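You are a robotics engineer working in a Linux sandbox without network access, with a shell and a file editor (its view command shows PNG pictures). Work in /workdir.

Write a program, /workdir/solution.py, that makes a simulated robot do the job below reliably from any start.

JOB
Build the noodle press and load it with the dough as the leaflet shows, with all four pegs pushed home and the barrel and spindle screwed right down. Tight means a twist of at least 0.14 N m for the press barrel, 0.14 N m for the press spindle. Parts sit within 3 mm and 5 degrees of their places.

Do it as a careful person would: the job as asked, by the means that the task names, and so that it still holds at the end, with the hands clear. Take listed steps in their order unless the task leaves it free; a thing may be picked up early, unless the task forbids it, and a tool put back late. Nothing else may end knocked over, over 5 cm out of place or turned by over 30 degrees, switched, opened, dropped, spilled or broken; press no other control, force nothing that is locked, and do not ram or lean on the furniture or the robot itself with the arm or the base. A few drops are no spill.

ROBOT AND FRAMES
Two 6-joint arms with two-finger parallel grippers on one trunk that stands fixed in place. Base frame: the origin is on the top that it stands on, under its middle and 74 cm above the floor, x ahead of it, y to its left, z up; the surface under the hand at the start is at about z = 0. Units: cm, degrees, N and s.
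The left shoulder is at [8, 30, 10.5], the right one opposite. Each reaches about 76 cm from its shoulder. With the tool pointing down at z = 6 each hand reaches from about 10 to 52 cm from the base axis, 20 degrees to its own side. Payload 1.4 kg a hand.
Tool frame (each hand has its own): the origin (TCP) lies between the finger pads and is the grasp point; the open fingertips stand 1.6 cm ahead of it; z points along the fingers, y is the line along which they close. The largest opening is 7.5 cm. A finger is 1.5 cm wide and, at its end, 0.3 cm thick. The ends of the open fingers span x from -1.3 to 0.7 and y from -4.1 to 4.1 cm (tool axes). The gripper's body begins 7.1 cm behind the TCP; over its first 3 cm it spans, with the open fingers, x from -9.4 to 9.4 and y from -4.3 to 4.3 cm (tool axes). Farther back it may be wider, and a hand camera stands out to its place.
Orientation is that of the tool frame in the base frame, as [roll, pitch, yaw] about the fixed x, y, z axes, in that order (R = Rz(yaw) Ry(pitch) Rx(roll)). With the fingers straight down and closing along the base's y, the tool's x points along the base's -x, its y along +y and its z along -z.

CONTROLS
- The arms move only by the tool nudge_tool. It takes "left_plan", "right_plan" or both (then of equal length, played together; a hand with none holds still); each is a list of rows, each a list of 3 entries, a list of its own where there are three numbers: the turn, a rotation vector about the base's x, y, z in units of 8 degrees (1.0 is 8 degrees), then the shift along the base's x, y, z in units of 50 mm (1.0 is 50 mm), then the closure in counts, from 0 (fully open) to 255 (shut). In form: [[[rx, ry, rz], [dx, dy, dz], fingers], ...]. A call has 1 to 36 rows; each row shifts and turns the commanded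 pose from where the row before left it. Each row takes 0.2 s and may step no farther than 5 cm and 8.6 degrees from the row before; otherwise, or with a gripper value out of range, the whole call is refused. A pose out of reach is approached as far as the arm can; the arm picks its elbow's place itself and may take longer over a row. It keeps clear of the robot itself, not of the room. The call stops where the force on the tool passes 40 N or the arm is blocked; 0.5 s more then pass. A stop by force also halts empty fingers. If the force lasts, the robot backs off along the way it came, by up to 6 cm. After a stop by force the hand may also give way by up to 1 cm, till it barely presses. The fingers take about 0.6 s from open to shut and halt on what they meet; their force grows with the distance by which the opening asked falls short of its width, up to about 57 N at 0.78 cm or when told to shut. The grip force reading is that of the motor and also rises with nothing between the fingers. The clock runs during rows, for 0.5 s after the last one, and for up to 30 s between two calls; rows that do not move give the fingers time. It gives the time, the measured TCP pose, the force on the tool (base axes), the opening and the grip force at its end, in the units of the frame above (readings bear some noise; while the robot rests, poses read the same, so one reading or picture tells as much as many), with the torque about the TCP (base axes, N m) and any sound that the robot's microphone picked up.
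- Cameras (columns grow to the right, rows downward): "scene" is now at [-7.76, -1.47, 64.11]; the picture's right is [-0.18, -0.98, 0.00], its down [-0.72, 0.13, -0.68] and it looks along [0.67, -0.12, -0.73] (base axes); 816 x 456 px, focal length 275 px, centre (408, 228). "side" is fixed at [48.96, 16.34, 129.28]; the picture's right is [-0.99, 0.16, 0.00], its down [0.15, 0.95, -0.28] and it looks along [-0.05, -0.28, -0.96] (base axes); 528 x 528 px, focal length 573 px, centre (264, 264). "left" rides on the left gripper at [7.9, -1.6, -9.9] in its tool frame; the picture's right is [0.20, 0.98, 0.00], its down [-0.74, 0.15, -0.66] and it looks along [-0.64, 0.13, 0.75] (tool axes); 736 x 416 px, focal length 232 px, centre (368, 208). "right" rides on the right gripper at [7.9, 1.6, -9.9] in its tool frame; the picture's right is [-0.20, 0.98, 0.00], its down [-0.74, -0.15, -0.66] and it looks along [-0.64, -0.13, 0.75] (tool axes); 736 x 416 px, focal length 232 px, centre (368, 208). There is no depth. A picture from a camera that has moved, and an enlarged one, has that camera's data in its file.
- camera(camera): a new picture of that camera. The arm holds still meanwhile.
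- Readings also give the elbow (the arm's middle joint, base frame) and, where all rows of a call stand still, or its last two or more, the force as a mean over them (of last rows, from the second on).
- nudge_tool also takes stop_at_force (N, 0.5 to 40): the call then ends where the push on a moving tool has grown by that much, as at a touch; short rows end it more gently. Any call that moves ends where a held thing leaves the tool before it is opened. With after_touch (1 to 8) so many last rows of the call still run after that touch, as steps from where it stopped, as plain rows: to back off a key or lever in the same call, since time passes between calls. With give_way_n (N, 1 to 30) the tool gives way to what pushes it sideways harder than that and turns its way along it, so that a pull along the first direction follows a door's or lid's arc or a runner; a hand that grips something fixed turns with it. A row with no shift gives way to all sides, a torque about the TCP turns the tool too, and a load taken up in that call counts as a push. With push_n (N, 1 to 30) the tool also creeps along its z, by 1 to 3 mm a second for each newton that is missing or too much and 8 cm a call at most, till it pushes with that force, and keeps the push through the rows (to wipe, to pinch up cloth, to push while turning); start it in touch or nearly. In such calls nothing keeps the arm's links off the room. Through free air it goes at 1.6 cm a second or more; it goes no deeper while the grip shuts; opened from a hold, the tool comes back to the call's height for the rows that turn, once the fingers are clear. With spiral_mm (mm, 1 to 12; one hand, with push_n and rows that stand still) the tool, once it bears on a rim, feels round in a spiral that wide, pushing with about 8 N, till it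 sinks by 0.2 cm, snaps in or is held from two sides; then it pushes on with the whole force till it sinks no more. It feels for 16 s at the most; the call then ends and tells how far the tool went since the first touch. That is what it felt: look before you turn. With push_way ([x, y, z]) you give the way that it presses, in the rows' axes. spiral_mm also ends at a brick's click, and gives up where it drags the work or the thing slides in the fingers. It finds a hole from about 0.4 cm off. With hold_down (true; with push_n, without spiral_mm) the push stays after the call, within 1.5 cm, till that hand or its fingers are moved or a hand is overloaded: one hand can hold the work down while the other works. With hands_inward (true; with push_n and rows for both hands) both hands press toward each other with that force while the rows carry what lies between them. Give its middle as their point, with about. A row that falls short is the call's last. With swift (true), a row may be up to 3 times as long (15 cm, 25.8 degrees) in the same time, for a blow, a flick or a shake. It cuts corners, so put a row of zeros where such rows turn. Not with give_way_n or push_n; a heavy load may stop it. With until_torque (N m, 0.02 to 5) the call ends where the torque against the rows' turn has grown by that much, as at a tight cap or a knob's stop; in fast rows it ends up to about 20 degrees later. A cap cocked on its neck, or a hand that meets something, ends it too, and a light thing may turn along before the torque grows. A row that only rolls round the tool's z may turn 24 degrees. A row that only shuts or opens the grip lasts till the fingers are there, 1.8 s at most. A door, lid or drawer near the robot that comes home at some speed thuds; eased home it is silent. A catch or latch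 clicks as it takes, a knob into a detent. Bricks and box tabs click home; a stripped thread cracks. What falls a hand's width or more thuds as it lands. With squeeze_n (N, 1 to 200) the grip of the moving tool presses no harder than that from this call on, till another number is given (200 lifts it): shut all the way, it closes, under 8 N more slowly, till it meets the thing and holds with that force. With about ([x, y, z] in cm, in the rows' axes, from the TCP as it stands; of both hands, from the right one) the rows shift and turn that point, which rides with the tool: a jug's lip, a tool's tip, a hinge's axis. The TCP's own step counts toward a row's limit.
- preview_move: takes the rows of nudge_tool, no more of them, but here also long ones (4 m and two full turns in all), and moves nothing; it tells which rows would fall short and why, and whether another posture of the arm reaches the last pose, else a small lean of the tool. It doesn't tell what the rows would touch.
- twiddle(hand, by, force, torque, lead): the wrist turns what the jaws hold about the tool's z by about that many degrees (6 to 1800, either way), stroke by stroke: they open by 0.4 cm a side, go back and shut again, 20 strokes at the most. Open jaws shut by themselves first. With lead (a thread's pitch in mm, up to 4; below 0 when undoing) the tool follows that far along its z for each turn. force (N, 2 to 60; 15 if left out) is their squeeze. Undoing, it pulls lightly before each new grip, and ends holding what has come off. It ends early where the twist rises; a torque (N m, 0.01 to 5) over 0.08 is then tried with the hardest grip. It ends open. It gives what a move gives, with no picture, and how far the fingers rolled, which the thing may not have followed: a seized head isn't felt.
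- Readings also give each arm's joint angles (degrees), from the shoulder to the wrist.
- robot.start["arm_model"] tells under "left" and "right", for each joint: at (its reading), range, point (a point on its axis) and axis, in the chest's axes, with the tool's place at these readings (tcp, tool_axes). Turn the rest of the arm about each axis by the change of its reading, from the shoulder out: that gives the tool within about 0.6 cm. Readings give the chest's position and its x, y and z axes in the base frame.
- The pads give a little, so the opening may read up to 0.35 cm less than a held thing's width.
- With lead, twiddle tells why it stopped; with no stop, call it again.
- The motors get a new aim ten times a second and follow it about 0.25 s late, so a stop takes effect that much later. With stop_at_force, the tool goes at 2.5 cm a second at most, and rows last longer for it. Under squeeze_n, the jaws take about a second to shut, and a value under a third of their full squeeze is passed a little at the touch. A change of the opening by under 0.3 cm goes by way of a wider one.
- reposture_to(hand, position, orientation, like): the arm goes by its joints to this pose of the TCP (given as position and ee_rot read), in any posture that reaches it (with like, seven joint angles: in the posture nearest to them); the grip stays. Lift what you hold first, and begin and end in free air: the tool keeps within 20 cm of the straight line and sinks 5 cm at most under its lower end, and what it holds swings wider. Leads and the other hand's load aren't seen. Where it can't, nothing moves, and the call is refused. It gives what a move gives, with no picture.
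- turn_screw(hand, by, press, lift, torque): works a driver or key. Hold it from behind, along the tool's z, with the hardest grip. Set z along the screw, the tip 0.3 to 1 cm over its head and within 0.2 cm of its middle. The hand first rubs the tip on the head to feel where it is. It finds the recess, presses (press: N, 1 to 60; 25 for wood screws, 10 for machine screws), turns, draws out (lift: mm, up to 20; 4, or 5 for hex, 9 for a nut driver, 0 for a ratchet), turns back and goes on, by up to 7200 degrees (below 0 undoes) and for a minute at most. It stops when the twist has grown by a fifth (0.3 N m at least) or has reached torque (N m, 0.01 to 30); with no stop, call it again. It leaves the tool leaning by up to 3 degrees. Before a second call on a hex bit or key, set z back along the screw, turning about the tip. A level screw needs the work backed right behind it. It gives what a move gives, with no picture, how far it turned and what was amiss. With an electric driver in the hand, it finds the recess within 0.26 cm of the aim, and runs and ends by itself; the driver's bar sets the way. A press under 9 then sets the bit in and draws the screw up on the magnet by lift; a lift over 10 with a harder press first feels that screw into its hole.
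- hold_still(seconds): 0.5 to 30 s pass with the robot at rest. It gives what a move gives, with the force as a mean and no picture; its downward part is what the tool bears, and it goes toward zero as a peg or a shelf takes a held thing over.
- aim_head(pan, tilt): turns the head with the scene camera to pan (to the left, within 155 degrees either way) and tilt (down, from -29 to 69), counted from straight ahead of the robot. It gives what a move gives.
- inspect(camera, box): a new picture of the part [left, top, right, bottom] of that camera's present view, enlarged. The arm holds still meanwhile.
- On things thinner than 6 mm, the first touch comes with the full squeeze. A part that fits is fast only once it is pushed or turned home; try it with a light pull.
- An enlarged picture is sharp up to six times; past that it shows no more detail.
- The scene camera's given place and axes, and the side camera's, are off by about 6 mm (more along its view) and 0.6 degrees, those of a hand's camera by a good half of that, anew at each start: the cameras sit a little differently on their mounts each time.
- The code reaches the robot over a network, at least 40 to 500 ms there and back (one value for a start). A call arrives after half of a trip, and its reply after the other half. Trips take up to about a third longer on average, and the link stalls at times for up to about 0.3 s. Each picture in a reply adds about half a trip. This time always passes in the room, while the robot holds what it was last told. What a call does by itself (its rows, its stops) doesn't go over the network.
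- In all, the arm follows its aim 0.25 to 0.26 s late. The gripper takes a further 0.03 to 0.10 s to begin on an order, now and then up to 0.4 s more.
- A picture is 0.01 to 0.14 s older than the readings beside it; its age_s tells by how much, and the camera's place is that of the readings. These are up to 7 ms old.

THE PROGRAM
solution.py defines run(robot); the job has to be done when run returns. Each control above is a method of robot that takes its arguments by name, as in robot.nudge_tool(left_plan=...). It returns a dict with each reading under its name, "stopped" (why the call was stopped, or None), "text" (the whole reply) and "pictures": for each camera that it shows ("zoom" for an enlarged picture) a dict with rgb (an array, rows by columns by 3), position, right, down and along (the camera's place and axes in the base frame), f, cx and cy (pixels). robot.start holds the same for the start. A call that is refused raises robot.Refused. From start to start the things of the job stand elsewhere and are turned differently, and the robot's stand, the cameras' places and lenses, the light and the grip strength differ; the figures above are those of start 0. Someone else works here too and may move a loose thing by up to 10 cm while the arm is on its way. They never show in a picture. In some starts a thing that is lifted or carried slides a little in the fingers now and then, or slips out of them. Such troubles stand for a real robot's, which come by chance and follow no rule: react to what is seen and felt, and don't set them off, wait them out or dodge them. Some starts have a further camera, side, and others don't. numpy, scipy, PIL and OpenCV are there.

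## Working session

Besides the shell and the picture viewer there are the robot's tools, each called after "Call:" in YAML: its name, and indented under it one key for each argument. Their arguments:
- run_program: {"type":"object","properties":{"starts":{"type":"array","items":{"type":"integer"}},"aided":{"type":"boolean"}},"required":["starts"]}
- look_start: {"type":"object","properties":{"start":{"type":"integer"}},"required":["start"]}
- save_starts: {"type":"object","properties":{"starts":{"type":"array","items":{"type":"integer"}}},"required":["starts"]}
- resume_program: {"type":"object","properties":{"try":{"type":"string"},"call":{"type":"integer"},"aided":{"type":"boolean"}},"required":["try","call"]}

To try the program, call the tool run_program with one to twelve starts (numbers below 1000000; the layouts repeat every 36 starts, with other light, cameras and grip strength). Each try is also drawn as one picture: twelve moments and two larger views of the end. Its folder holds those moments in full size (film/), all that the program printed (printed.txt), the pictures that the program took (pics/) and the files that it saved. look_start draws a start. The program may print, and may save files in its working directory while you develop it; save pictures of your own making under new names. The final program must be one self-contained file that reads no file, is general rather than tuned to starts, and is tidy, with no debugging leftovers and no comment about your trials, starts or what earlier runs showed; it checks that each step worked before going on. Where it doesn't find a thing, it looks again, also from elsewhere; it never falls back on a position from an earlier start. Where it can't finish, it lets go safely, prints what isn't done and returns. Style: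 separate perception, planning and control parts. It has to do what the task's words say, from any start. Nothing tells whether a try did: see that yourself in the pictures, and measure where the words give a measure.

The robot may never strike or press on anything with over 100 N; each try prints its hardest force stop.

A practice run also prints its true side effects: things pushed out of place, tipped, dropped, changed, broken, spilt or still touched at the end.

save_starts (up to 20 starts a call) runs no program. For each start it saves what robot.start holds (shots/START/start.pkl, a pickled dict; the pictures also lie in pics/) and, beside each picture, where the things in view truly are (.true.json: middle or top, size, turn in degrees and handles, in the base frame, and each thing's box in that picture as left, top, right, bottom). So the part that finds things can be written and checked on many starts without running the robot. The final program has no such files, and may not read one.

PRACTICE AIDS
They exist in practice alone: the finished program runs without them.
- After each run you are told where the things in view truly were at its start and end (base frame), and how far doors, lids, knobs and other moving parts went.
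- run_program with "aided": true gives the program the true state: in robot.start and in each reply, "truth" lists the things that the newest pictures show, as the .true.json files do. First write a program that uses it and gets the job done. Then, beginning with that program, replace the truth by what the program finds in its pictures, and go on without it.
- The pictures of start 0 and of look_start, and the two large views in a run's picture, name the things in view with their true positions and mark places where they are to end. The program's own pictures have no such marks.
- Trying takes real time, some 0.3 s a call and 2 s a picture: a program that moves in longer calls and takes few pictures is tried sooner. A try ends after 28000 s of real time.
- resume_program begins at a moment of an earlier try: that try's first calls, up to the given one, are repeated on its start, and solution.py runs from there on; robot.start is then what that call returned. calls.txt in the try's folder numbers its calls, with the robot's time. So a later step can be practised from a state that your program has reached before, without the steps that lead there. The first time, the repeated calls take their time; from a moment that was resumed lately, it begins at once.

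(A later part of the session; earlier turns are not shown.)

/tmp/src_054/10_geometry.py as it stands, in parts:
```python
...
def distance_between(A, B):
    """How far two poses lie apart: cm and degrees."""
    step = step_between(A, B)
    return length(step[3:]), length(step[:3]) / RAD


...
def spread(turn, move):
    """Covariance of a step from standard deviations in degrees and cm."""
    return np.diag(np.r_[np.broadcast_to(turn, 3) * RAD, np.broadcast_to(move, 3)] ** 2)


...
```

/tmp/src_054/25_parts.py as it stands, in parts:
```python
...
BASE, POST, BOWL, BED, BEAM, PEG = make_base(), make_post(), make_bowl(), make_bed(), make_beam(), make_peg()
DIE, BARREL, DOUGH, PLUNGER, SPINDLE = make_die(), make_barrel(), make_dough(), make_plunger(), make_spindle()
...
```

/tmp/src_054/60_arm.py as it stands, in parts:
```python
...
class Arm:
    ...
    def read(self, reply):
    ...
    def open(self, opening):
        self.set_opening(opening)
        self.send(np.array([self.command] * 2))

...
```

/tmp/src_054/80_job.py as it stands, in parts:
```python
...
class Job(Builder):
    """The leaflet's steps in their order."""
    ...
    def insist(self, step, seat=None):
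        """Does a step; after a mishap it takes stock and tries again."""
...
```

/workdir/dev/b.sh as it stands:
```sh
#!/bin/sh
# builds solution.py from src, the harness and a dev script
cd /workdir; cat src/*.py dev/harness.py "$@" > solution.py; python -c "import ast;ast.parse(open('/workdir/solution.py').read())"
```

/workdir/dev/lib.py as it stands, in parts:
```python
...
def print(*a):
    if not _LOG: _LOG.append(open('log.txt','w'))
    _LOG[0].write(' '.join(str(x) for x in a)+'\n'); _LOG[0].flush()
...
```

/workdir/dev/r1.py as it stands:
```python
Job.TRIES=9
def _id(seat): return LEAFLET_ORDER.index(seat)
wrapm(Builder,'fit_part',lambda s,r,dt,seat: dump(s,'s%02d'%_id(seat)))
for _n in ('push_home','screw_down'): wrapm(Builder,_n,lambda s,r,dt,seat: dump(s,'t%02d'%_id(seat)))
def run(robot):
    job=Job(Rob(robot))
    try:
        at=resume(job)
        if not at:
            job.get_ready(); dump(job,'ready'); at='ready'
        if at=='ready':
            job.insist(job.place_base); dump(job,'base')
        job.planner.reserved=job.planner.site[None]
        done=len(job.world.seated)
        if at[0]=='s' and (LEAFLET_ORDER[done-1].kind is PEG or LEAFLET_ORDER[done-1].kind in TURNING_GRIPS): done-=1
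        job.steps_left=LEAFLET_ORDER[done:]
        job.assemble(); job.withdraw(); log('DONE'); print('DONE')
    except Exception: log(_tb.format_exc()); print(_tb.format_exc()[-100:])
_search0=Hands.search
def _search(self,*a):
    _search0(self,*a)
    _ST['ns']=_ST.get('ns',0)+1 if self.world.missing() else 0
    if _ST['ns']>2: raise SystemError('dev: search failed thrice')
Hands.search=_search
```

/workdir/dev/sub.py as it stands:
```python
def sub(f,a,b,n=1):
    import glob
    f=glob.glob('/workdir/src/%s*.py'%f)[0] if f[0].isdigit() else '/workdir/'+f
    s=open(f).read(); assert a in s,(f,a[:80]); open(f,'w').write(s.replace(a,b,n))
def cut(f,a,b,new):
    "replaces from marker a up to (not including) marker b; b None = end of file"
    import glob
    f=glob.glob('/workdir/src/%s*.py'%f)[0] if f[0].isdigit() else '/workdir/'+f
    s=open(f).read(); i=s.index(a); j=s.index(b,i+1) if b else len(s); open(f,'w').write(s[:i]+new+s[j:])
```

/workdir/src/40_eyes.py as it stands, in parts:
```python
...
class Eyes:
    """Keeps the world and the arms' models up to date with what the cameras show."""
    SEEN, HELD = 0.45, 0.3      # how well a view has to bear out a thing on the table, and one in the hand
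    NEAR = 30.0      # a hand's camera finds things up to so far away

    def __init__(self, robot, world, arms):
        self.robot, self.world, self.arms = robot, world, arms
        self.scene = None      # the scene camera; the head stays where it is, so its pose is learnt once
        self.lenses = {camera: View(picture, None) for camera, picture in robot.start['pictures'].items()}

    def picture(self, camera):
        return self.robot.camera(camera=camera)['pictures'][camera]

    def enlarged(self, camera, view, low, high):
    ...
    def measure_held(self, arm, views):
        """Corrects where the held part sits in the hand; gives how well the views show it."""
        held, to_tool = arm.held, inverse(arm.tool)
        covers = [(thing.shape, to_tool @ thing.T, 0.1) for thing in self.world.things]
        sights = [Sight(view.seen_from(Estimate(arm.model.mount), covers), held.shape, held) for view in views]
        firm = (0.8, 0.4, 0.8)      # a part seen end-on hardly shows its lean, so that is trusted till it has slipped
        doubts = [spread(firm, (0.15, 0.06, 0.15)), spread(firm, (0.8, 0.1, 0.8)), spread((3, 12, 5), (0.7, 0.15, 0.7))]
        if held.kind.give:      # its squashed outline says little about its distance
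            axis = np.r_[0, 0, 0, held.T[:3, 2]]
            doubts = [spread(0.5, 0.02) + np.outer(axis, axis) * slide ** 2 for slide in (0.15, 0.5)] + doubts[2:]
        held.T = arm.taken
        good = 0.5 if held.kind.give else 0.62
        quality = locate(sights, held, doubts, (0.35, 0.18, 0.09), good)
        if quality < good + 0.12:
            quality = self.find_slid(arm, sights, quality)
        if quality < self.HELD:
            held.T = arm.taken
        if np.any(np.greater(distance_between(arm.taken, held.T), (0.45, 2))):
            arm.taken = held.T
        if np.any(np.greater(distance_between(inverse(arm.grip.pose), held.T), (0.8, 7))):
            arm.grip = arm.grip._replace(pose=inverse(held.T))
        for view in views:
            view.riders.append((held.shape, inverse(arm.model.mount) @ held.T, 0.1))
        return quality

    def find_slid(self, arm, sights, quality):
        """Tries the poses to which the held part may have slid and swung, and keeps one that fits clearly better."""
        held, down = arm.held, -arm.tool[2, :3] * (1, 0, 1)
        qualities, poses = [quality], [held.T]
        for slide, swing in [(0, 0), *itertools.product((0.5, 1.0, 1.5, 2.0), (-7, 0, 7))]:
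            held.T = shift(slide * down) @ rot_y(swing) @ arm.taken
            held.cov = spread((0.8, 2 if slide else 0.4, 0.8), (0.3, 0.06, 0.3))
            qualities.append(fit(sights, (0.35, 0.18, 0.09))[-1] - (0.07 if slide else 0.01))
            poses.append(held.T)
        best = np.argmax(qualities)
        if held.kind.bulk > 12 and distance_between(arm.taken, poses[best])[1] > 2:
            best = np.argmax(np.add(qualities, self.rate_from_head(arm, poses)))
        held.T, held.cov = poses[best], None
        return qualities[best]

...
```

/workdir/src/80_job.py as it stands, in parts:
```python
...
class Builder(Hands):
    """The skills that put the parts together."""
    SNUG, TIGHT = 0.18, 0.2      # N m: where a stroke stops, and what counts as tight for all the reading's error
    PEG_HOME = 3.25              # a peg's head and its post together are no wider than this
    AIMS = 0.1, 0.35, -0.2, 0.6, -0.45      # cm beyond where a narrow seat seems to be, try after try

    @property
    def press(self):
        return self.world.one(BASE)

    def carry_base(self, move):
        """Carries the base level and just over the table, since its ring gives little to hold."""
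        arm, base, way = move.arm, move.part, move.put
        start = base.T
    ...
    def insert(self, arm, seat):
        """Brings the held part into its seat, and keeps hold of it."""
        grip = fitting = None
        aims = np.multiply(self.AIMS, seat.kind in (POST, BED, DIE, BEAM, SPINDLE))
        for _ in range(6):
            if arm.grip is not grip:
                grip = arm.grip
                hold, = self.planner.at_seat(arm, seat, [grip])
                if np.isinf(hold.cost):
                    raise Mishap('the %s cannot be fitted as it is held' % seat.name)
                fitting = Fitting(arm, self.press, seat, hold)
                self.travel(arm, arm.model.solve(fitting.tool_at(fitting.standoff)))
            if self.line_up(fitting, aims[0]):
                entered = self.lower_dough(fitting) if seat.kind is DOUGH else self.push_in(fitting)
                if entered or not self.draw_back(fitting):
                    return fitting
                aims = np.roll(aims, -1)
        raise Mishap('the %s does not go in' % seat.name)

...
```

```bash
cd /workdir; cat > /tmp/e4.py <<'EOF'
exec(open('/workdir/dev/sub.py').read())
sub('40','''            held.cov = spread((0.8, 2 if slide else 0.4, 0.8), (0.3, 0.06, 0.3))
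''','''            held.cov = spread((0.8, 2, 0.8), (0.3, 0.06, 0.3)) if slide else self.FIRM_GRIP
''')
sub('40','''        firm = (0.8, 0.4, 0.8)      # a part seen end-on hardly shows its lean, so that is trusted till it has slipped
        doubts = [spread(firm, (0.15, 0.06, 0.15)), spread(firm, (0.8, 0.1, 0.8)), spread((3, 12, 5), (0.7, 0.15, 0.7))]
''','''        doubts = [self.FIRM_GRIP, spread((0.8, 0.4, 0.8), (0.8, 0.1, 0.8)), spread((3, 12, 5), (0.7, 0.15, 0.7))]
''')
sub('40','''    NEAR = 30.0      # a hand's camera finds things up to so far away
''','''    NEAR = 30.0      # a hand's camera finds things up to so far away
    FIRM_GRIP = spread((0.8, 0.4, 0.8), (0.15, 0.06, 0.15))      # the doubt about a held part that hasn't slid
''')
sub('80','''    AIMS = 0.1, 0.35, -0.2, 0.6, -0.45      # cm beyond where a narrow seat seems to be, try after try
''','''    AIMS = 0, -0.5, 0.35, -0.85, 0.6      # cm beyond a narrow seat, try after try; a blocked part skids outward
''')
sub('80','''        aims = np.multiply(self.AIMS, seat.kind in (POST, BED, DIE, BEAM, SPINDLE))
''','''        aims = np.multiply(self.AIMS, seat.kind in (POST, BED, DIE, BEAM, SPINDLE)) + 0.1 * (seat.kind in (DIE, SPINDLE))
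''')
EOF
python /tmp/e4.py; awk 'length>120 {print FILENAME": "FNR": "$0}' src/*.py; grep -n "def spread" -A6 src/10_geometry.py; grep -n "class Estimate" -A12 src/*.py; python /tmp/hs.py | tail -40; cat /tmp/hs.py
```

```text
src/80_job.py: 218:         aims = np.multiply(self.AIMS, seat.kind in (POST, BED, DIE, BEAM, SPINDLE)) + 0.1 * (seat.kind in (DIE, SPINDLE))
138:def spread(turn, move):
139-    """Covariance of a step from standard deviations in degrees and cm."""
140-    return np.diag(np.r_[np.broadcast_to(turn, 3) * RAD, np.broadcast_to(move, 3)] ** 2)
141-
142-
143-def carried_over(cov, offset):
144-    """The covariance of a step for a point that lies at an offset from the one that it is given for."""
src/28_world.py:3:class Estimate:
src/28_world.py-4-    """A pose with the covariance of its error; without one it counts as known."""
src/28_world.py-5-
src/28_world.py-6-    def __init__(self, T, cov=None):
src/28_world.py-7-        self.T = T.copy()
src/28_world.py-8-        self.cov = cov
src/28_world.py-9-
src/28_world.py-10-
src/28_world.py-11-class Thing(Estimate):
src/28_world.py-12-    """A thing on the table. The base's shape grows as parts are added to it."""
src/28_world.py-13-
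src/28_world.py-14-    def __init__(self, kind, T):
src/28_world.py-15-        super().__init__(T)
052_start38 k0068 post False 0.28 [0. 0. 0. 0. 0. 0.]
052_start38 k0071 post True 0.49 [-1.36 -0.29 -1.7  -1.1  -3.7  -6.2 ]
052_start40 k0074 bowl True 0.63 [-0.87 -0.22 -0.14 -0.1  -0.3  -0.2 ]
052_start40 k0174 post True 0.71 [-0.24 -0.07  0.33 -0.3  -0.   -0.1 ]
052_start40 k0191 post True 0.84 [-0.04  0.08  0.37 -0.6  -0.2   0.4 ]
052_start43 k0094 post True 0.58 [ 0.08 -0.01 -0.07  0.   -0.1   0.  ]
052_start43 k0100 post True 0.59 [-0.07  0.    0.11 -0.2  -2.4   0.1 ]
052_start49 k0067 post True 0.64 [ 0.09 -0.06 -0.07 -2.6   0.   -1.3 ]
052_start49 k0076 post True 0.71 [-1.96  0.25 -0.58 -0.7   0.   -0.3 ]
052_start49 k0084 post True 0.73 [-0.48  0.01  1.08 -0.3  -5.8   0.1 ]
052_start53 k0075 post True 0.69 [ 1.87 -0.1  -0.24 -1.7  -0.   -0.6 ]
053_start39 k0112 post True 0.68 [ 1.74 -0.1   0.31  0.1   6.6  -0.3 ]
053_start42 k0145 bowl True 0.71 [-0.06  0.31  0.23 -2.   -0.4   2.2 ]
053_start45 k0102 post True 0.72 [ 1.49 -0.04  0.86  0.8   4.   -0.6 ]
053_start47 k0132 post True 0.78 [-0.01  0.01  0.4  -0.2   0.2   0.3 ]
053_start47 k0502 dough True 0.59 [-0.05  0.08 -0.03  0.5   0.3  -0.5 ]
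053_start47 k0551 beam False 0.72 [1.52 0.01 0.78 0.1  8.7  0.2 ]
053_start47 k0590 beam False 0.73 [ 0.72 -0.01  0.47 -0.    5.5   0.2 ]
053_start47 k0643 beam False 0.66 [ 0.47 -0.01  0.4  -0.1   4.2  -0.  ]
053_start50 k0393 dough True 0.56 [-0.01 -0.04 -0.01 -0.5   0.5   0.3 ]
053_start50 k0697 peg True 0.74 [ -0.2   -0.11   0.79   1.1  -10.4    0.1 ]
053_start54 k0633 spindle True 0.65 [-0.3  -0.    0.33 -1.   -0.5   0.  ]
053_start55 k0079 bowl True 0.72 [-1.11 -0.09 -0.19 -1.5   0.6   0.2 ]
053_start56 k0127 bowl True 0.59 [-0.02 -0.24  0.39  1.9   1.3  -0.2 ]
053_start61 k0060 post True 0.67 [ 0.41 -0.03 -0.04 -0.2   1.4  -0.1 ]
053_start61 k0070 post True 0.65 [-0.07 -0.04 -0.43 -1.6  -6.7   0.2 ]
053_start61 k0161 post True 0.65 [ 1.13  0.05 -0.56 -0.4   8.3   0.4 ]
054_start41 k0080 post True 0.74 [ 0.12 -0.17 -0.64 -1.2  -0.3  -0.9 ]
054_start41 k0151 post True 0.74 [-0.1   0.07  0.72  1.1   0.3   0.4 ]
054_start41 k0250 post True 0.79 [-0.1   0.12  0.69 -0.5   0.3  -1.8 ]
054_start41 k0591 dough True 0.64 [-0.51 -0.04  0.52 -0.6  -0.1   0.6 ]
054_start41 k0601 dough True 0.58 [-0.16 -0.07  0.09  0.8   0.6  -0.8 ]
054_start46 k0064 bowl True 0.78 [-0.77  0.12 -0.07  0.7   0.3  -0.1 ]
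054_start46 k0147 bowl True 0.58 [ 0.05 -0.   -0.05 -0.    0.2  -0.1 ]
054_start47 k0156 bowl True 0.68 [-0.2   0.3   0.18 -1.9  -0.5   2.2 ]
054_start51 k0414 dough True 0.57 [-0.   -0.02  0.01 -0.3   0.4   0.2 ]
054_start55 k0076 post True 0.73 [-0.   -0.05  0.42  0.9  -0.    0.  ]
054_start55 k0130 bowl True 0.61 [-0.26 -0.27 -0.02  0.7   0.6  -3.6 ]
054_start55 k0134 bowl True 0.59 [ 0.06 -0.02 -0.09 -0.3   0.8   0.4 ]
054_start61 k0060 post True 0.74 [ 0.16 -0.07 -0.75 -1.8  -0.1  -0.4 ]
import re,glob,sys,numpy as np
for f in sorted(glob.glob('runs/0[45]*_start*/log.txt')):
    kind=None
    for l in open(f):
        m=re.search(r'PLAN (?:left|right) (\w+)',l)
        if m: kind=m[1]
        m=re.search(r'LOOK (k\d+) \w+ (\w+) q held=(\S+).* held \[(\S+) (\S+) (\S+) \| (\S+) (\S+) (\S+)\]',l)
        if m:
            v=np.array(m.groups()[3:],float)
            if np.linalg.norm(v[:3])>0.38 or np.abs(v[3:]).max()>2.5 or float(m[3])<0.6: print(f[5:16],m[1],kind,m[2],m[3],v)
```

```bash
cd /workdir; cat > /tmp/e5.py <<'EOF'
exec(open('/workdir/dev/sub.py').read())
sub('40',"if held.kind.bulk > 12 and distance_between(arm.taken","if held.kind.bulk > 20 and distance_between(arm.taken")
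sub('80','''        aims = np.multiply(self.AIMS, seat.kind in (POST, BED, DIE, BEAM, SPINDLE)) + 0.1 * (seat.kind in (DIE, SPINDLE))
''','''        aims = np.multiply(self.AIMS, seat.kind in (POST, BED, DIE, BEAM, SPINDLE))
        aims += 0.1 * (seat.kind in (DIE, SPINDLE))
''')
EOF
python /tmp/e5.py; cat > dev/posts.py <<'EOF'
def _asm(self):
    while len(self.steps_left)>12:
        self.insist(self.do_step, self.steps_left[0]); del self.steps_left[0]
Job.assemble=_asm
EOF
dev/b.sh dev/r1.py dev/posts.py; grep STATE runs/054_start{41,61,47}/log.txt | grep -E "base|s00"
```

```text
runs/054_start41/log.txt:#51 t122 STATE base real 226 rss 357
runs/054_start41/log.txt:#71 t164 STATE s00 real 294 rss 357
runs/054_start61/log.txt:#50 t124 STATE base real 203 rss 347
runs/054_start61/log.txt:#174 t367 STATE s00 real 662 rss 352
runs/054_start47/log.txt:#69 t143 STATE base real 237 rss 363
runs/054_start47/log.txt:#94 t194 STATE s00 real 326 rss 363
```

Call:
resume_program:
  try: "054_start41"
  call: 71

```text
start 41: the program ran to its end; ended at 238 s after 36 calls; force stops 0; side effects: none; picture: runs/055_start41/film.png
truly, at the start (base frame, cm): press base middle [32.8, 12.5, 1.6], turned 124.0 degrees; press post middle [52.2, 52.2, 13.3], turned -96.0 degrees; press post middle [51.2, 43.3, 13.3], turned -96.0 degrees; steel bowl middle [46.7, -12.0, 2.7], turned -90.0 degrees; press bed middle [42.3, 48.8, 1.8], turned -96.0 degrees; noodle die middle [57.8, 18.2, 0.8], turned 78.0 degrees; rice dough middle [31.1, -34.5, 1.4], turned 87.0 degrees; press plunger middle [15.1, 6.8, 2.4], turned 98.0 degrees; press beam middle [33.3, 49.8, 1.5], turned -96.0 degrees; press peg middle [28.3, -12.6, 1.4], turned 167.0 degrees;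 press peg middle [28.7, -23.7, 1.4], turned 90.0 degrees; press peg middle [11.4, -12.3, 0.9], turned 77.0 degrees; press peg middle [23.8, -23.5, 1.4], turned -103.0 degrees; press barrel middle [35.7, -17.5, 3.6], turned -90.0 degrees; press spindle middle [42.3, -32.9, 3.9], turned -111.0 degrees; fittings tray middle [37.2, -17.5, 1.6], turned -90.0 degrees
truly, at the end (base frame, cm): press base middle [34.0, 10.3, 1.6], turned 103.0 degrees; press post middle [32.1, 18.0, 13.4], turned -76.0 degrees; press post middle [35.9, 2.5, 13.4], turned -77.0 degrees; steel bowl middle [46.7, -12.0, 2.7], turned -90.0 degrees; press bed middle [42.3, 48.8, 1.8], turned -96.0 degrees; noodle die middle [57.8, 18.2, 0.8], turned 78.0 degrees; rice dough middle [31.1, -34.5, 1.4], turned 87.0 degrees; press plunger middle [15.1, 6.8, 2.4], turned 98.0 degrees; press beam middle [33.3, 49.8, 1.5], turned -96.0 degrees; press peg middle [28.3, -12.6, 1.4], turned 167.0 degrees; press peg middle [28.7, -23.7, 1.4], turned 90.0 degrees; press peg middle [11.4, -12.3, 0.9], turned 77.0 degrees; press peg middle [23.8, -23.5, 1.4], turned -103.0 degrees; press barrel middle [35.7, -17.5, 3.6], turned -90.0 degrees; press spindle middle [42.3, -32.9, 3.9], turned -111.0 degrees; frame tray middle [40.8, 48.9, 1.4], turned -96.0 degrees
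DONE
```

Call:
resume_program:
  try: "054_start61"
  call: 50

```text
start 61: the program ran to its end; ended at 244 s after 61 calls; force stops 0; side effects: none; picture: runs/056_start61/film.png
truly, at the start (base frame, cm): press base middle [20.9, 0.0, 1.6], turned 169.0 degrees; press post middle [45.8, 31.3, 13.3], turned -99.0 degrees; press post middle [44.4, 22.4, 13.3], turned -99.0 degrees; steel bowl middle [46.7, -34.4, 2.7], turned -90.0 degrees; press bed middle [60.4, 3.2, 1.3], turned 151.0 degrees; noodle die middle [41.6, 5.8, 0.8], turned 142.0 degrees; rice dough middle [45.1, -59.1, 1.4], turned 105.0 degrees; press plunger middle [48.1, -14.8, 2.4], turned 127.0 degrees; press beam middle [29.2, 25.1, 1.5], turned 27.0 degrees; press peg middle [31.9, -47.5, 1.4], turned 66.0 degrees; press peg middle [37.4, -54.9, 0.9], turned 51.0 degrees; press peg middle [23.7, -37.8, 1.4], turned -90.0 degrees; press peg middle [31.2, -57.5, 0.9], turned 138.0 degrees; press barrel middle [38.9, -43.9, 3.6], turned 154.0 degrees; press spindle middle [50.1, -51.6, 3.9], turned 31.0 degrees; frame tray middle [34.2, 28.6, 1.4], turned -99.0 degrees
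truly, at the end (base frame, cm): press base middle [32.1, -0.3, 1.6], turned 99.0 degrees; press post middle [30.8, 7.6, 13.4], turned -81.0 degrees; press post middle [33.4, -8.2, 13.4], turned -81.0 degrees; steel bowl middle [46.7, -34.4, 2.7], turned -90.0 degrees; press bed middle [60.4, 3.2, 1.3], turned 151.0 degrees; noodle die middle [41.6, 5.8, 0.8], turned 142.0 degrees; rice dough middle [45.1, -59.1, 1.4], turned 105.0 degrees; press plunger middle [48.1, -14.8, 2.4], turned 127.0 degrees; press beam middle [29.2, 25.1, 1.5], turned 27.0 degrees; press peg middle [31.9, -47.5, 1.4], turned 66.0 degrees; press peg middle [37.4, -54.9, 0.9], turned 51.0 degrees; press peg middle [23.7, -37.8, 1.4], turned -90.0 degrees; press peg middle [31.2, -57.5, 0.9], turned 138.0 degrees; press barrel middle [38.9, -43.9, 3.6], turned 154.0 degrees; press spindle middle [50.1, -51.6, 3.9], turned 31.0 degrees; fittings tray middle [37.2, -37.5, 1.6], turned -90.0 degrees
DONE
```

```bash
cd /workdir; for s in 055_start41 056_start61; do echo == $s; grep -E "LOOK.*held |PUSHED|PLAN|MISHAP|CHECK|WIGGLE|HEADR" runs/$s/log.txt | awk '{ if ($0 ~ /LOOK/) {match($0,/held=[0-9.]+/); q=substr($0,RSTART,RLENGTH); match($0,/held \[.*\]/); h=substr($0,RSTART,RLENGTH); print $1,q,h} else print substr($0,1,150)}'; done; ls runs/056_start61/pics | head -20; cat runs/056_start61/pics/$(ls runs/056_start61/pics | grep json | head -1)
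```

```text
== 055_start41
#71 t165  PLAN left post (51.90 51.80 0.62 y83.9 t0.2) cost 1.4 grip 0 w1.6 tool tilt 60 head -6 put None cpu 0.0
#80 held=0.76 held [0.10 -0.12 0.03 | -0.0 -0.1 -0.4]
#84 t200  WIGGLE second post 0.99 dist 2.01
#85 t201  PUSHED second post False dist 2.02
#88 held=0.72 held [-0.04 0.02 -0.10 | -0.2 -0.1 0.0]
#91 held=0.69 held [0.06 -0.03 -0.33 | -0.6 -0.2 -0.3]
#94 held=0.71 held [-0.05 0.03 0.31 | 0.6 0.2 0.2]
#100 t224  PUSHED second post True dist 0.05
#105 t231   CHECK k0105 second post q mera=0.76 sure=0.83 sure=0.87 [-0.01 0.05 0.02 | -0.3 0.1 0.9] (7.99 0.05 0.72 y-179.1 t0.3) True
== 056_start61
#50 t124  PLAN left post (46.00 31.42 0.58 y81.3 t0.2) cost 0.3 grip 2 w1.6 tool tilt 65 head -9 put None cpu 0.0
#62 held=0.69 held [0.17 -0.04 -0.41 | -1.6 -0.2 -0.4]
#65 held=0.70 held [-0.01 -0.01 -0.02 | 0.1 0.0 -0.1]
#70 t168  WIGGLE first post 1.09 dist 2.11
#71 t169  PUSHED first post False dist 2.09
#74 held=0.76 held [0.02 -0.02 -0.25 | -0.3 -0.1 -0.1]
#78 held=0.77 held [-0.00 0.00 0.02 | 0.0 -0.0 0.0]
#84 t193  WIGGLE first post 1.06 dist 1.25
#86 t197  PUSHED first post True dist 0.10
#91 t203   CHECK k0091 first post q mera=0.75 sure=0.75 sure=0.85 [-0.01 0.04 0.01 | -0.3 0.0 0.1] (-8.01 0.04 0.71 y0.1 t0.3) True
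#91 t203  PLAN left post (44.64 22.52 0.55 y81.3 t0.2) cost 1.4 grip 0 w1.6 tool tilt 60 head -9 put None cpu 0.0
#101 held=0.77 held [0.12 -0.04 -0.02 | 0.1 0.0 0.1]
#104 t230  PUSHED second post True dist -0.17
#109 t236   CHECK k0109 second post q mera=0.73 sure=0.75 sure=0.81 [0.02 0.04 0.05 | -0.3 -0.1 -0.2] (8.02 0.04 0.75 y-0.2 t0.3) True
065_left.json
065_left.png
068_left.json
068_left.png
079_left.json
079_left.png
080_zoom.json
080_zoom.png
082_left.json
082_left.png
083_zoom.json
083_zoom.png
093_left.json
093_left.png
094_zoom.json
094_zoom.png
097_left.json
097_left.png
098_zoom.json
098_zoom.png
{"position": [28.32, 9.21, 17.06], "right": [0.9243, 0.3734, -0.0793], "down": [0.2851, -0.5371, 0.7939], "along": [0.2539, -0.7564, -0.6028], "f": 232.3, "cx": 368.0, "cy": 208.0, "age_s": 0.087}
```

```bash
cd /workdir; python - <<'EOF'
import cv2,numpy as np
a=cv2.imread('runs/056_start61/k0078.jpg'); b=cv2.imread('runs/056_start61/pics/097_left.png'); z=cv2.imread('runs/056_start61/pics/098_zoom.png')
print(a.shape,z.shape)
A=cv2.resize(a[:,736+200:736+540],None,fx=2,fy=2,interpolation=cv2.INTER_CUBIC); Z=cv2.resize(z[:,200:540],None,fx=2,fy=2,interpolation=cv2.INTER_CUBIC)
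cv2.imwrite('pics/a.jpg',np.concatenate([A,Z],1),[1,93])
EOF
ls runs/056_start61/pics | tr '\n' ' '
```

```text
(416, 1472, 3) (416, 736, 3)
065_left.json 065_left.png 068_left.json 068_left.png 079_left.json 079_left.png 080_zoom.json 080_zoom.png 082_left.json 082_left.png 083_zoom.json 083_zoom.png 093_left.json 093_left.png 094_zoom.json 094_zoom.png 097_left.json 097_left.png 098_zoom.json 098_zoom.png 114_left.json 114_left.png 116_left.json 116_left.png 124_left.json 124_left.png 125_zoom.json 125_zoom.png 134_left.json 134_left.png 
```

View /workdir/pics/a.jpg

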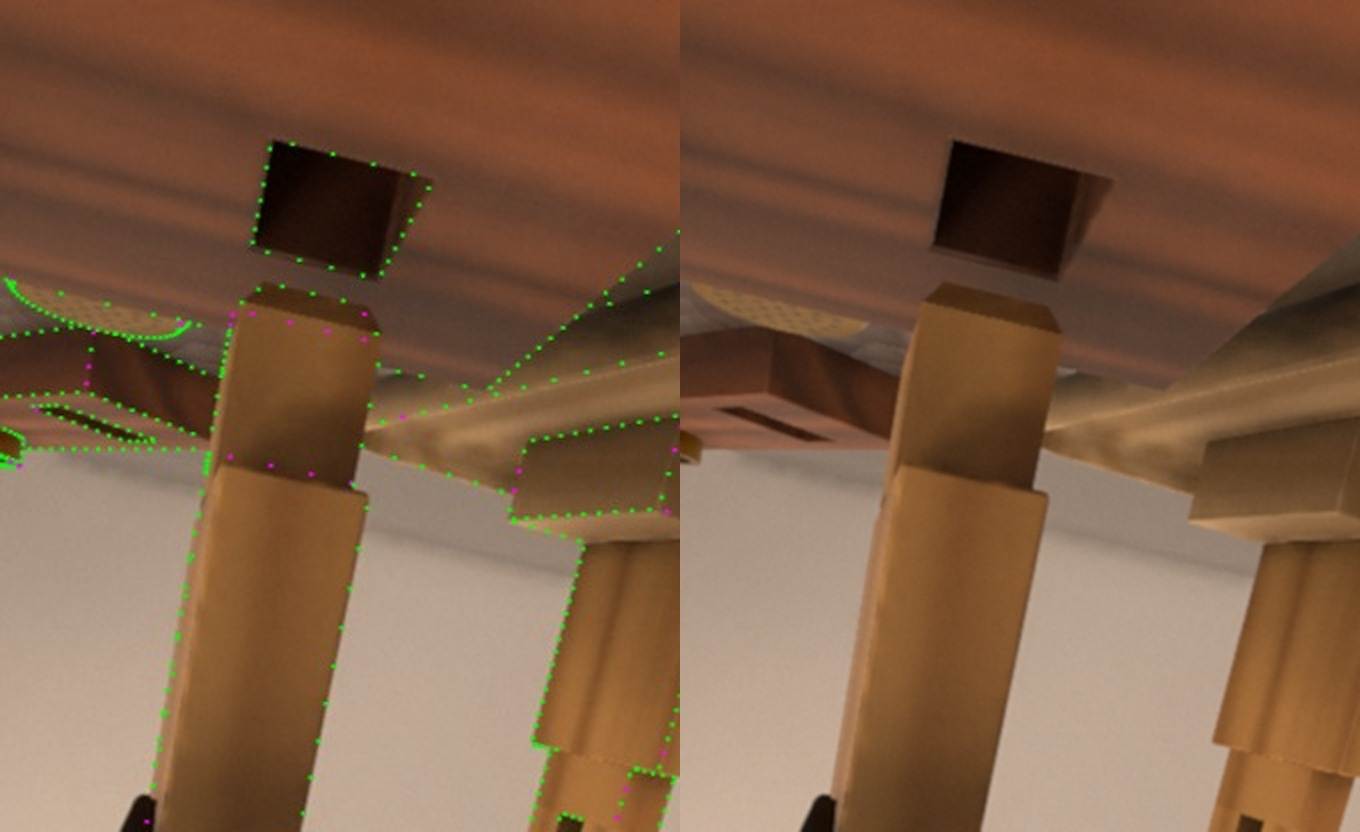

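```bash
cd /workdir; cat src/20_shapes.py
```

```text
# ======================================================================
# Models: shapes
# ======================================================================

def rectangle(hx, hy, z, x=0.0, y=0.0):
    return np.array([[x - hx, y - hy, z], [x + hx, y - hy, z], [x + hx, y + hy, z], [x - hx, y + hy, z]])


class Shape:
    """A rigid thing: convex solids, and the edges that a camera sees on it."""

    def __init__(self, spacing=0.3):
        self.spacing = spacing
        self.corners = []          # vertices of each convex solid
        self.planes = []           # its faces as rows (normal, offset)
        self.points = np.zeros((0, 3))
        self.tangents = np.zeros((0, 3))
        self.weights = np.zeros(0)
        self.cones = []            # (frame, r0, z0, r1, z1, spacing): their outlines depend on the view
        self._bounds = []

    def solid(self, corners):
        corners = np.asarray(corners, float)
        self.corners.append(corners)
        self.planes.append(np.unique(np.round(ConvexHull(corners).equations, 5), axis=0))
        return self

    def block(self, low, high):
        return self.solid(list(itertools.product(*zip(low, high))))

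    def _stack(self, rims, heights):
        """One solid for each run of rims between two steps."""
        cuts = [0] + [k + 1 for k in range(len(rims) - 1) if heights[k + 1] == heights[k]] + [len(rims)]
        for a, b in zip(cuts, cuts[1:]):
            self.solid(np.concatenate(rims[a:b]))

    def mark(self, points, tangents, weight):
        points = np.asarray(points, float)
        self.points = np.r_[self.points, points]
        self.tangents = np.r_[self.tangents, np.broadcast_to(tangents, points.shape)]
        self.weights = np.r_[self.weights, np.full(len(points), weight)]

    def line(self, a, b, weight=1.0):
        a, b = np.asarray(a, float), np.asarray(b, float)
        if length(b - a) > 0.2:
            count = int(np.ceil(np.clip(length(b - a) / self.spacing, 1, 30)))
            self.mark(a + np.outer((np.arange(count) + 0.5) / count, b - a), unit(b - a), weight)

    def loop(self, corners, weight=1.0):
        for a, b in zip(corners, np.roll(corners, -1, axis=0)):
            self.line(a, b, weight)

    def ring(self, radius, z, weight=1.0, frame=ORIGIN):
        count = int(np.clip(2 * np.pi * radius / self.spacing, 16, 80))
        angle = np.arange(count) * 2 * np.pi / count
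        c, s = np.cos(angle), np.sin(angle)
        self.mark(apply(frame, np.c_[radius * c, radius * s, np.full(count, z)]),
                  np.c_[-s, c, 0 * c] @ frame[:3, :3].T, weight)

    def loft(self, sections, frame=ORIGIN, weight=1.0):
        """A square bar from sections (z, half width along x, half width along y)."""
        rims = [apply(frame, rectangle(hx, hy, z)) for z, hx, hy in sections]
        for k, rim in enumerate(rims):
            near = [sections[n] for n in (k - 1, k + 1) if 0 <= n < len(sections)]
            for side in range(4):
                across = 2 if side % 2 == 0 else 1
                flush = len(near) == 2 and all(n[across] == sections[k][across] for n in near)
                if not flush:
                    self.line(rim[side], rim[(side + 1) % 4], weight * (1.0 if len(near) == 1 else 0.4))
        for lower, upper in zip(rims, rims[1:]):
            for a, b in zip(lower, upper):
                self.line(a, b, weight)
        self._stack(rims, [section[0] for section in sections])
        return self

    def lathe(self, profile, frame=ORIGIN):
        """A turned body from profile points (radius, z, weight of the ring there)."""
        circle = rot_z(np.arange(16) * 22.5)[:, :3, 0]
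        for radius, z, weight in profile:
            if weight:
                self.ring(radius, z, weight, frame)
        for (r0, z0, _), (r1, z1, _) in zip(profile, profile[1:]):
            if z1 - z0 > 0.35:
                self.cones.append((frame, r0, z0, r1, z1, self.spacing))
        self._stack([apply(frame, circle * r + UP * z) for r, z, _ in profile], [p[1] for p in profile])
        return self

    def joined(self, other, T):
        """A new shape of this one and another that stands in it at T."""
        both, back = Shape(), inverse(T)
        both.corners = self.corners + [apply(T, corners) for corners in other.corners]
        both.planes = self.planes + [planes @ back for planes in other.planes]
        both.points = np.r_[self.points, apply(T, other.points)]
        both.tangents = np.r_[self.tangents, other.tangents @ T[:3, :3].T]
        both.weights = np.r_[self.weights, other.weights]
        both.cones = self.cones + [(T @ cone[0],) + cone[1:] for cone in other.cones]
        return both

    def edges(self, eye):
        """Points, tangents and weights of the edges and outlines for an eye in the shape's frame."""
        points, tangents, weights = [self.points], [self.tangents], [self.weights]
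        for frame, r0, z0, r1, z1, spacing in self.cones:
            e = apply(inverse(frame), eye)
            cosine = (r0 + (r1 - r0) / (z1 - z0) * (e[2] - z0)) / max(length(e[:2]), 1e-6)
            if abs(cosine) < 0.98:
                count = int(np.ceil(np.hypot(z1 - z0, r1 - r0) / spacing))
                for side in (-1, 1):
                    angle = np.arctan2(e[1], e[0]) + side * np.arccos(cosine)
                    out = np.array([np.cos(angle), np.sin(angle), 0])
                    a, b = apply(frame, [out * r0 + UP * z0, out * r1 + UP * z1])
                    points.append(a + np.outer((np.arange(count) + 0.5) / count, b - a))
                    tangents.append(np.tile(unit(b - a), (count, 1)))
                    weights.append(np.ones(count))
        return np.concatenate(points), np.concatenate(tangents), np.concatenate(weights)

    def on_outline(self, eye, points, tangents):
        side = 0.06 * unit(np.cross(tangents, points - eye))
        left, right = (self.hides(eye, eye + 3 * (points + s * side - eye), 0.0) for s in (1, -1))
        return left != right

    def visible_edges(self, eye, count):
        """About count edge points that the eye sees; those of the outline weigh most."""
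        points, tangents, weights = self.edges(eye)
        seen = np.flatnonzero(~self.hides(eye, points))
        seen = seen[::len(seen) // count + 1]
        points, tangents = points[seen], tangents[seen]
        return points, tangents, np.where(self.on_outline(eye, points, tangents), 1.0, 0.6 * weights[seen])

    def hides(self, eye, points, grow=-0.02):
        """Which points lie behind the shape for this eye; all in the shape's frame."""
        hidden = np.zeros(len(points), bool)
        rays = points - eye
        heading = unit(rays)
        for planes, (centre, radius) in zip(self.planes, self.bounds()):
            aside = (centre - eye) @ (centre - eye) - (heading @ (centre - eye)) ** 2
            near = np.flatnonzero(aside < (radius + 2 * abs(grow)) ** 2)
            if len(near):
                start = planes[:, :3] @ eye + planes[:, 3] - grow
                rate = rays[near] @ planes[:, :3].T
                with np.errstate(divide='ignore', invalid='ignore'):
                    cross = -start / rate
                enter = np.where(rate < 0, cross, 0).max(1)
                leave = np.where(rate >= 0, cross, 1).min(1)
                hidden[near] |= np.maximum(enter, 0) < np.minimum(leave, 1)
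        return hidden

    def bounds(self):
        """A ball round each solid."""
        for corners in self.corners[len(self._bounds):]:
            centre = (corners.min(0) + corners.max(0)) / 2
            self._bounds.append((centre, np.linalg.norm(corners - centre, axis=1).max()))
        return self._bounds

    def vertices(self):
        return np.concatenate(self.corners)

    def middle(self):
        vertices = self.vertices()
        return (vertices.min(0) + vertices.max(0)) / 2

    def skin(self, spacing):
        """Evenly spread points on the edges and faces, to test the shape against others."""
        pool = [self.vertices(), self.points, self.core(400, 1.0)]
        kept = []
        for point in np.concatenate(pool):
            if not kept or np.linalg.norm(np.array(kept) - point, axis=1).min() > spacing:
                kept.append(point)
        return np.array(kept)

    def core(self, count, size=0.75):
        """Points inside the solids, each shrunk to this size."""
        random = np.random.default_rng(0)
        areas = np.array([ConvexHull(corners).area for corners in self.corners])
        points = []
        for corners, share in zip(self.corners, areas / areas.sum()):
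            a, b = corners[random.integers(len(corners), size=(2, int(count * share) + 1))]
            mixed = a + (b - a) * random.random((len(a), 1))
            points.append(corners.mean(0) + size * (mixed - corners.mean(0)))
        return np.concatenate(points)


class Obstacles:
    """Convex solids in the base frame."""
    FAR = 3.0

    def __init__(self, bodies):
        corners = [apply(T, points) for shape, T in bodies for points in shape.corners]
        self.planes = [planes @ inverse(T) for shape, T in bodies for planes in shape.planes]
        self.low = np.array([points.min(0) for points in corners]).reshape(-1, 3)
        self.high = np.array([points.max(0) for points in corners]).reshape(-1, 3)

    def gap(self, centres, radii=0.0):
        """For each row of balls, the least gap to the solids, up to FAR."""
        gaps = np.full(len(centres), self.FAR)
        reach = self.FAR + np.max(radii)
        low, high = centres.min(1) - reach, centres.max(1) + reach
        near = np.all((low[:, None] < self.high) & (high[:, None] > self.low), -1)
        for k in np.flatnonzero(near.any(0)):
            rows, planes = near[:, k], self.planes[k].astype(np.float32)
            points = centres[rows].astype(np.float32)
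            outside = (planes[:, :3] @ points.reshape(-1, 3).T + planes[:, 3:]).max(0).reshape(len(points), -1)
            gaps[rows] = np.minimum(gaps[rows], (outside - radii).min(1))
        return gaps
```

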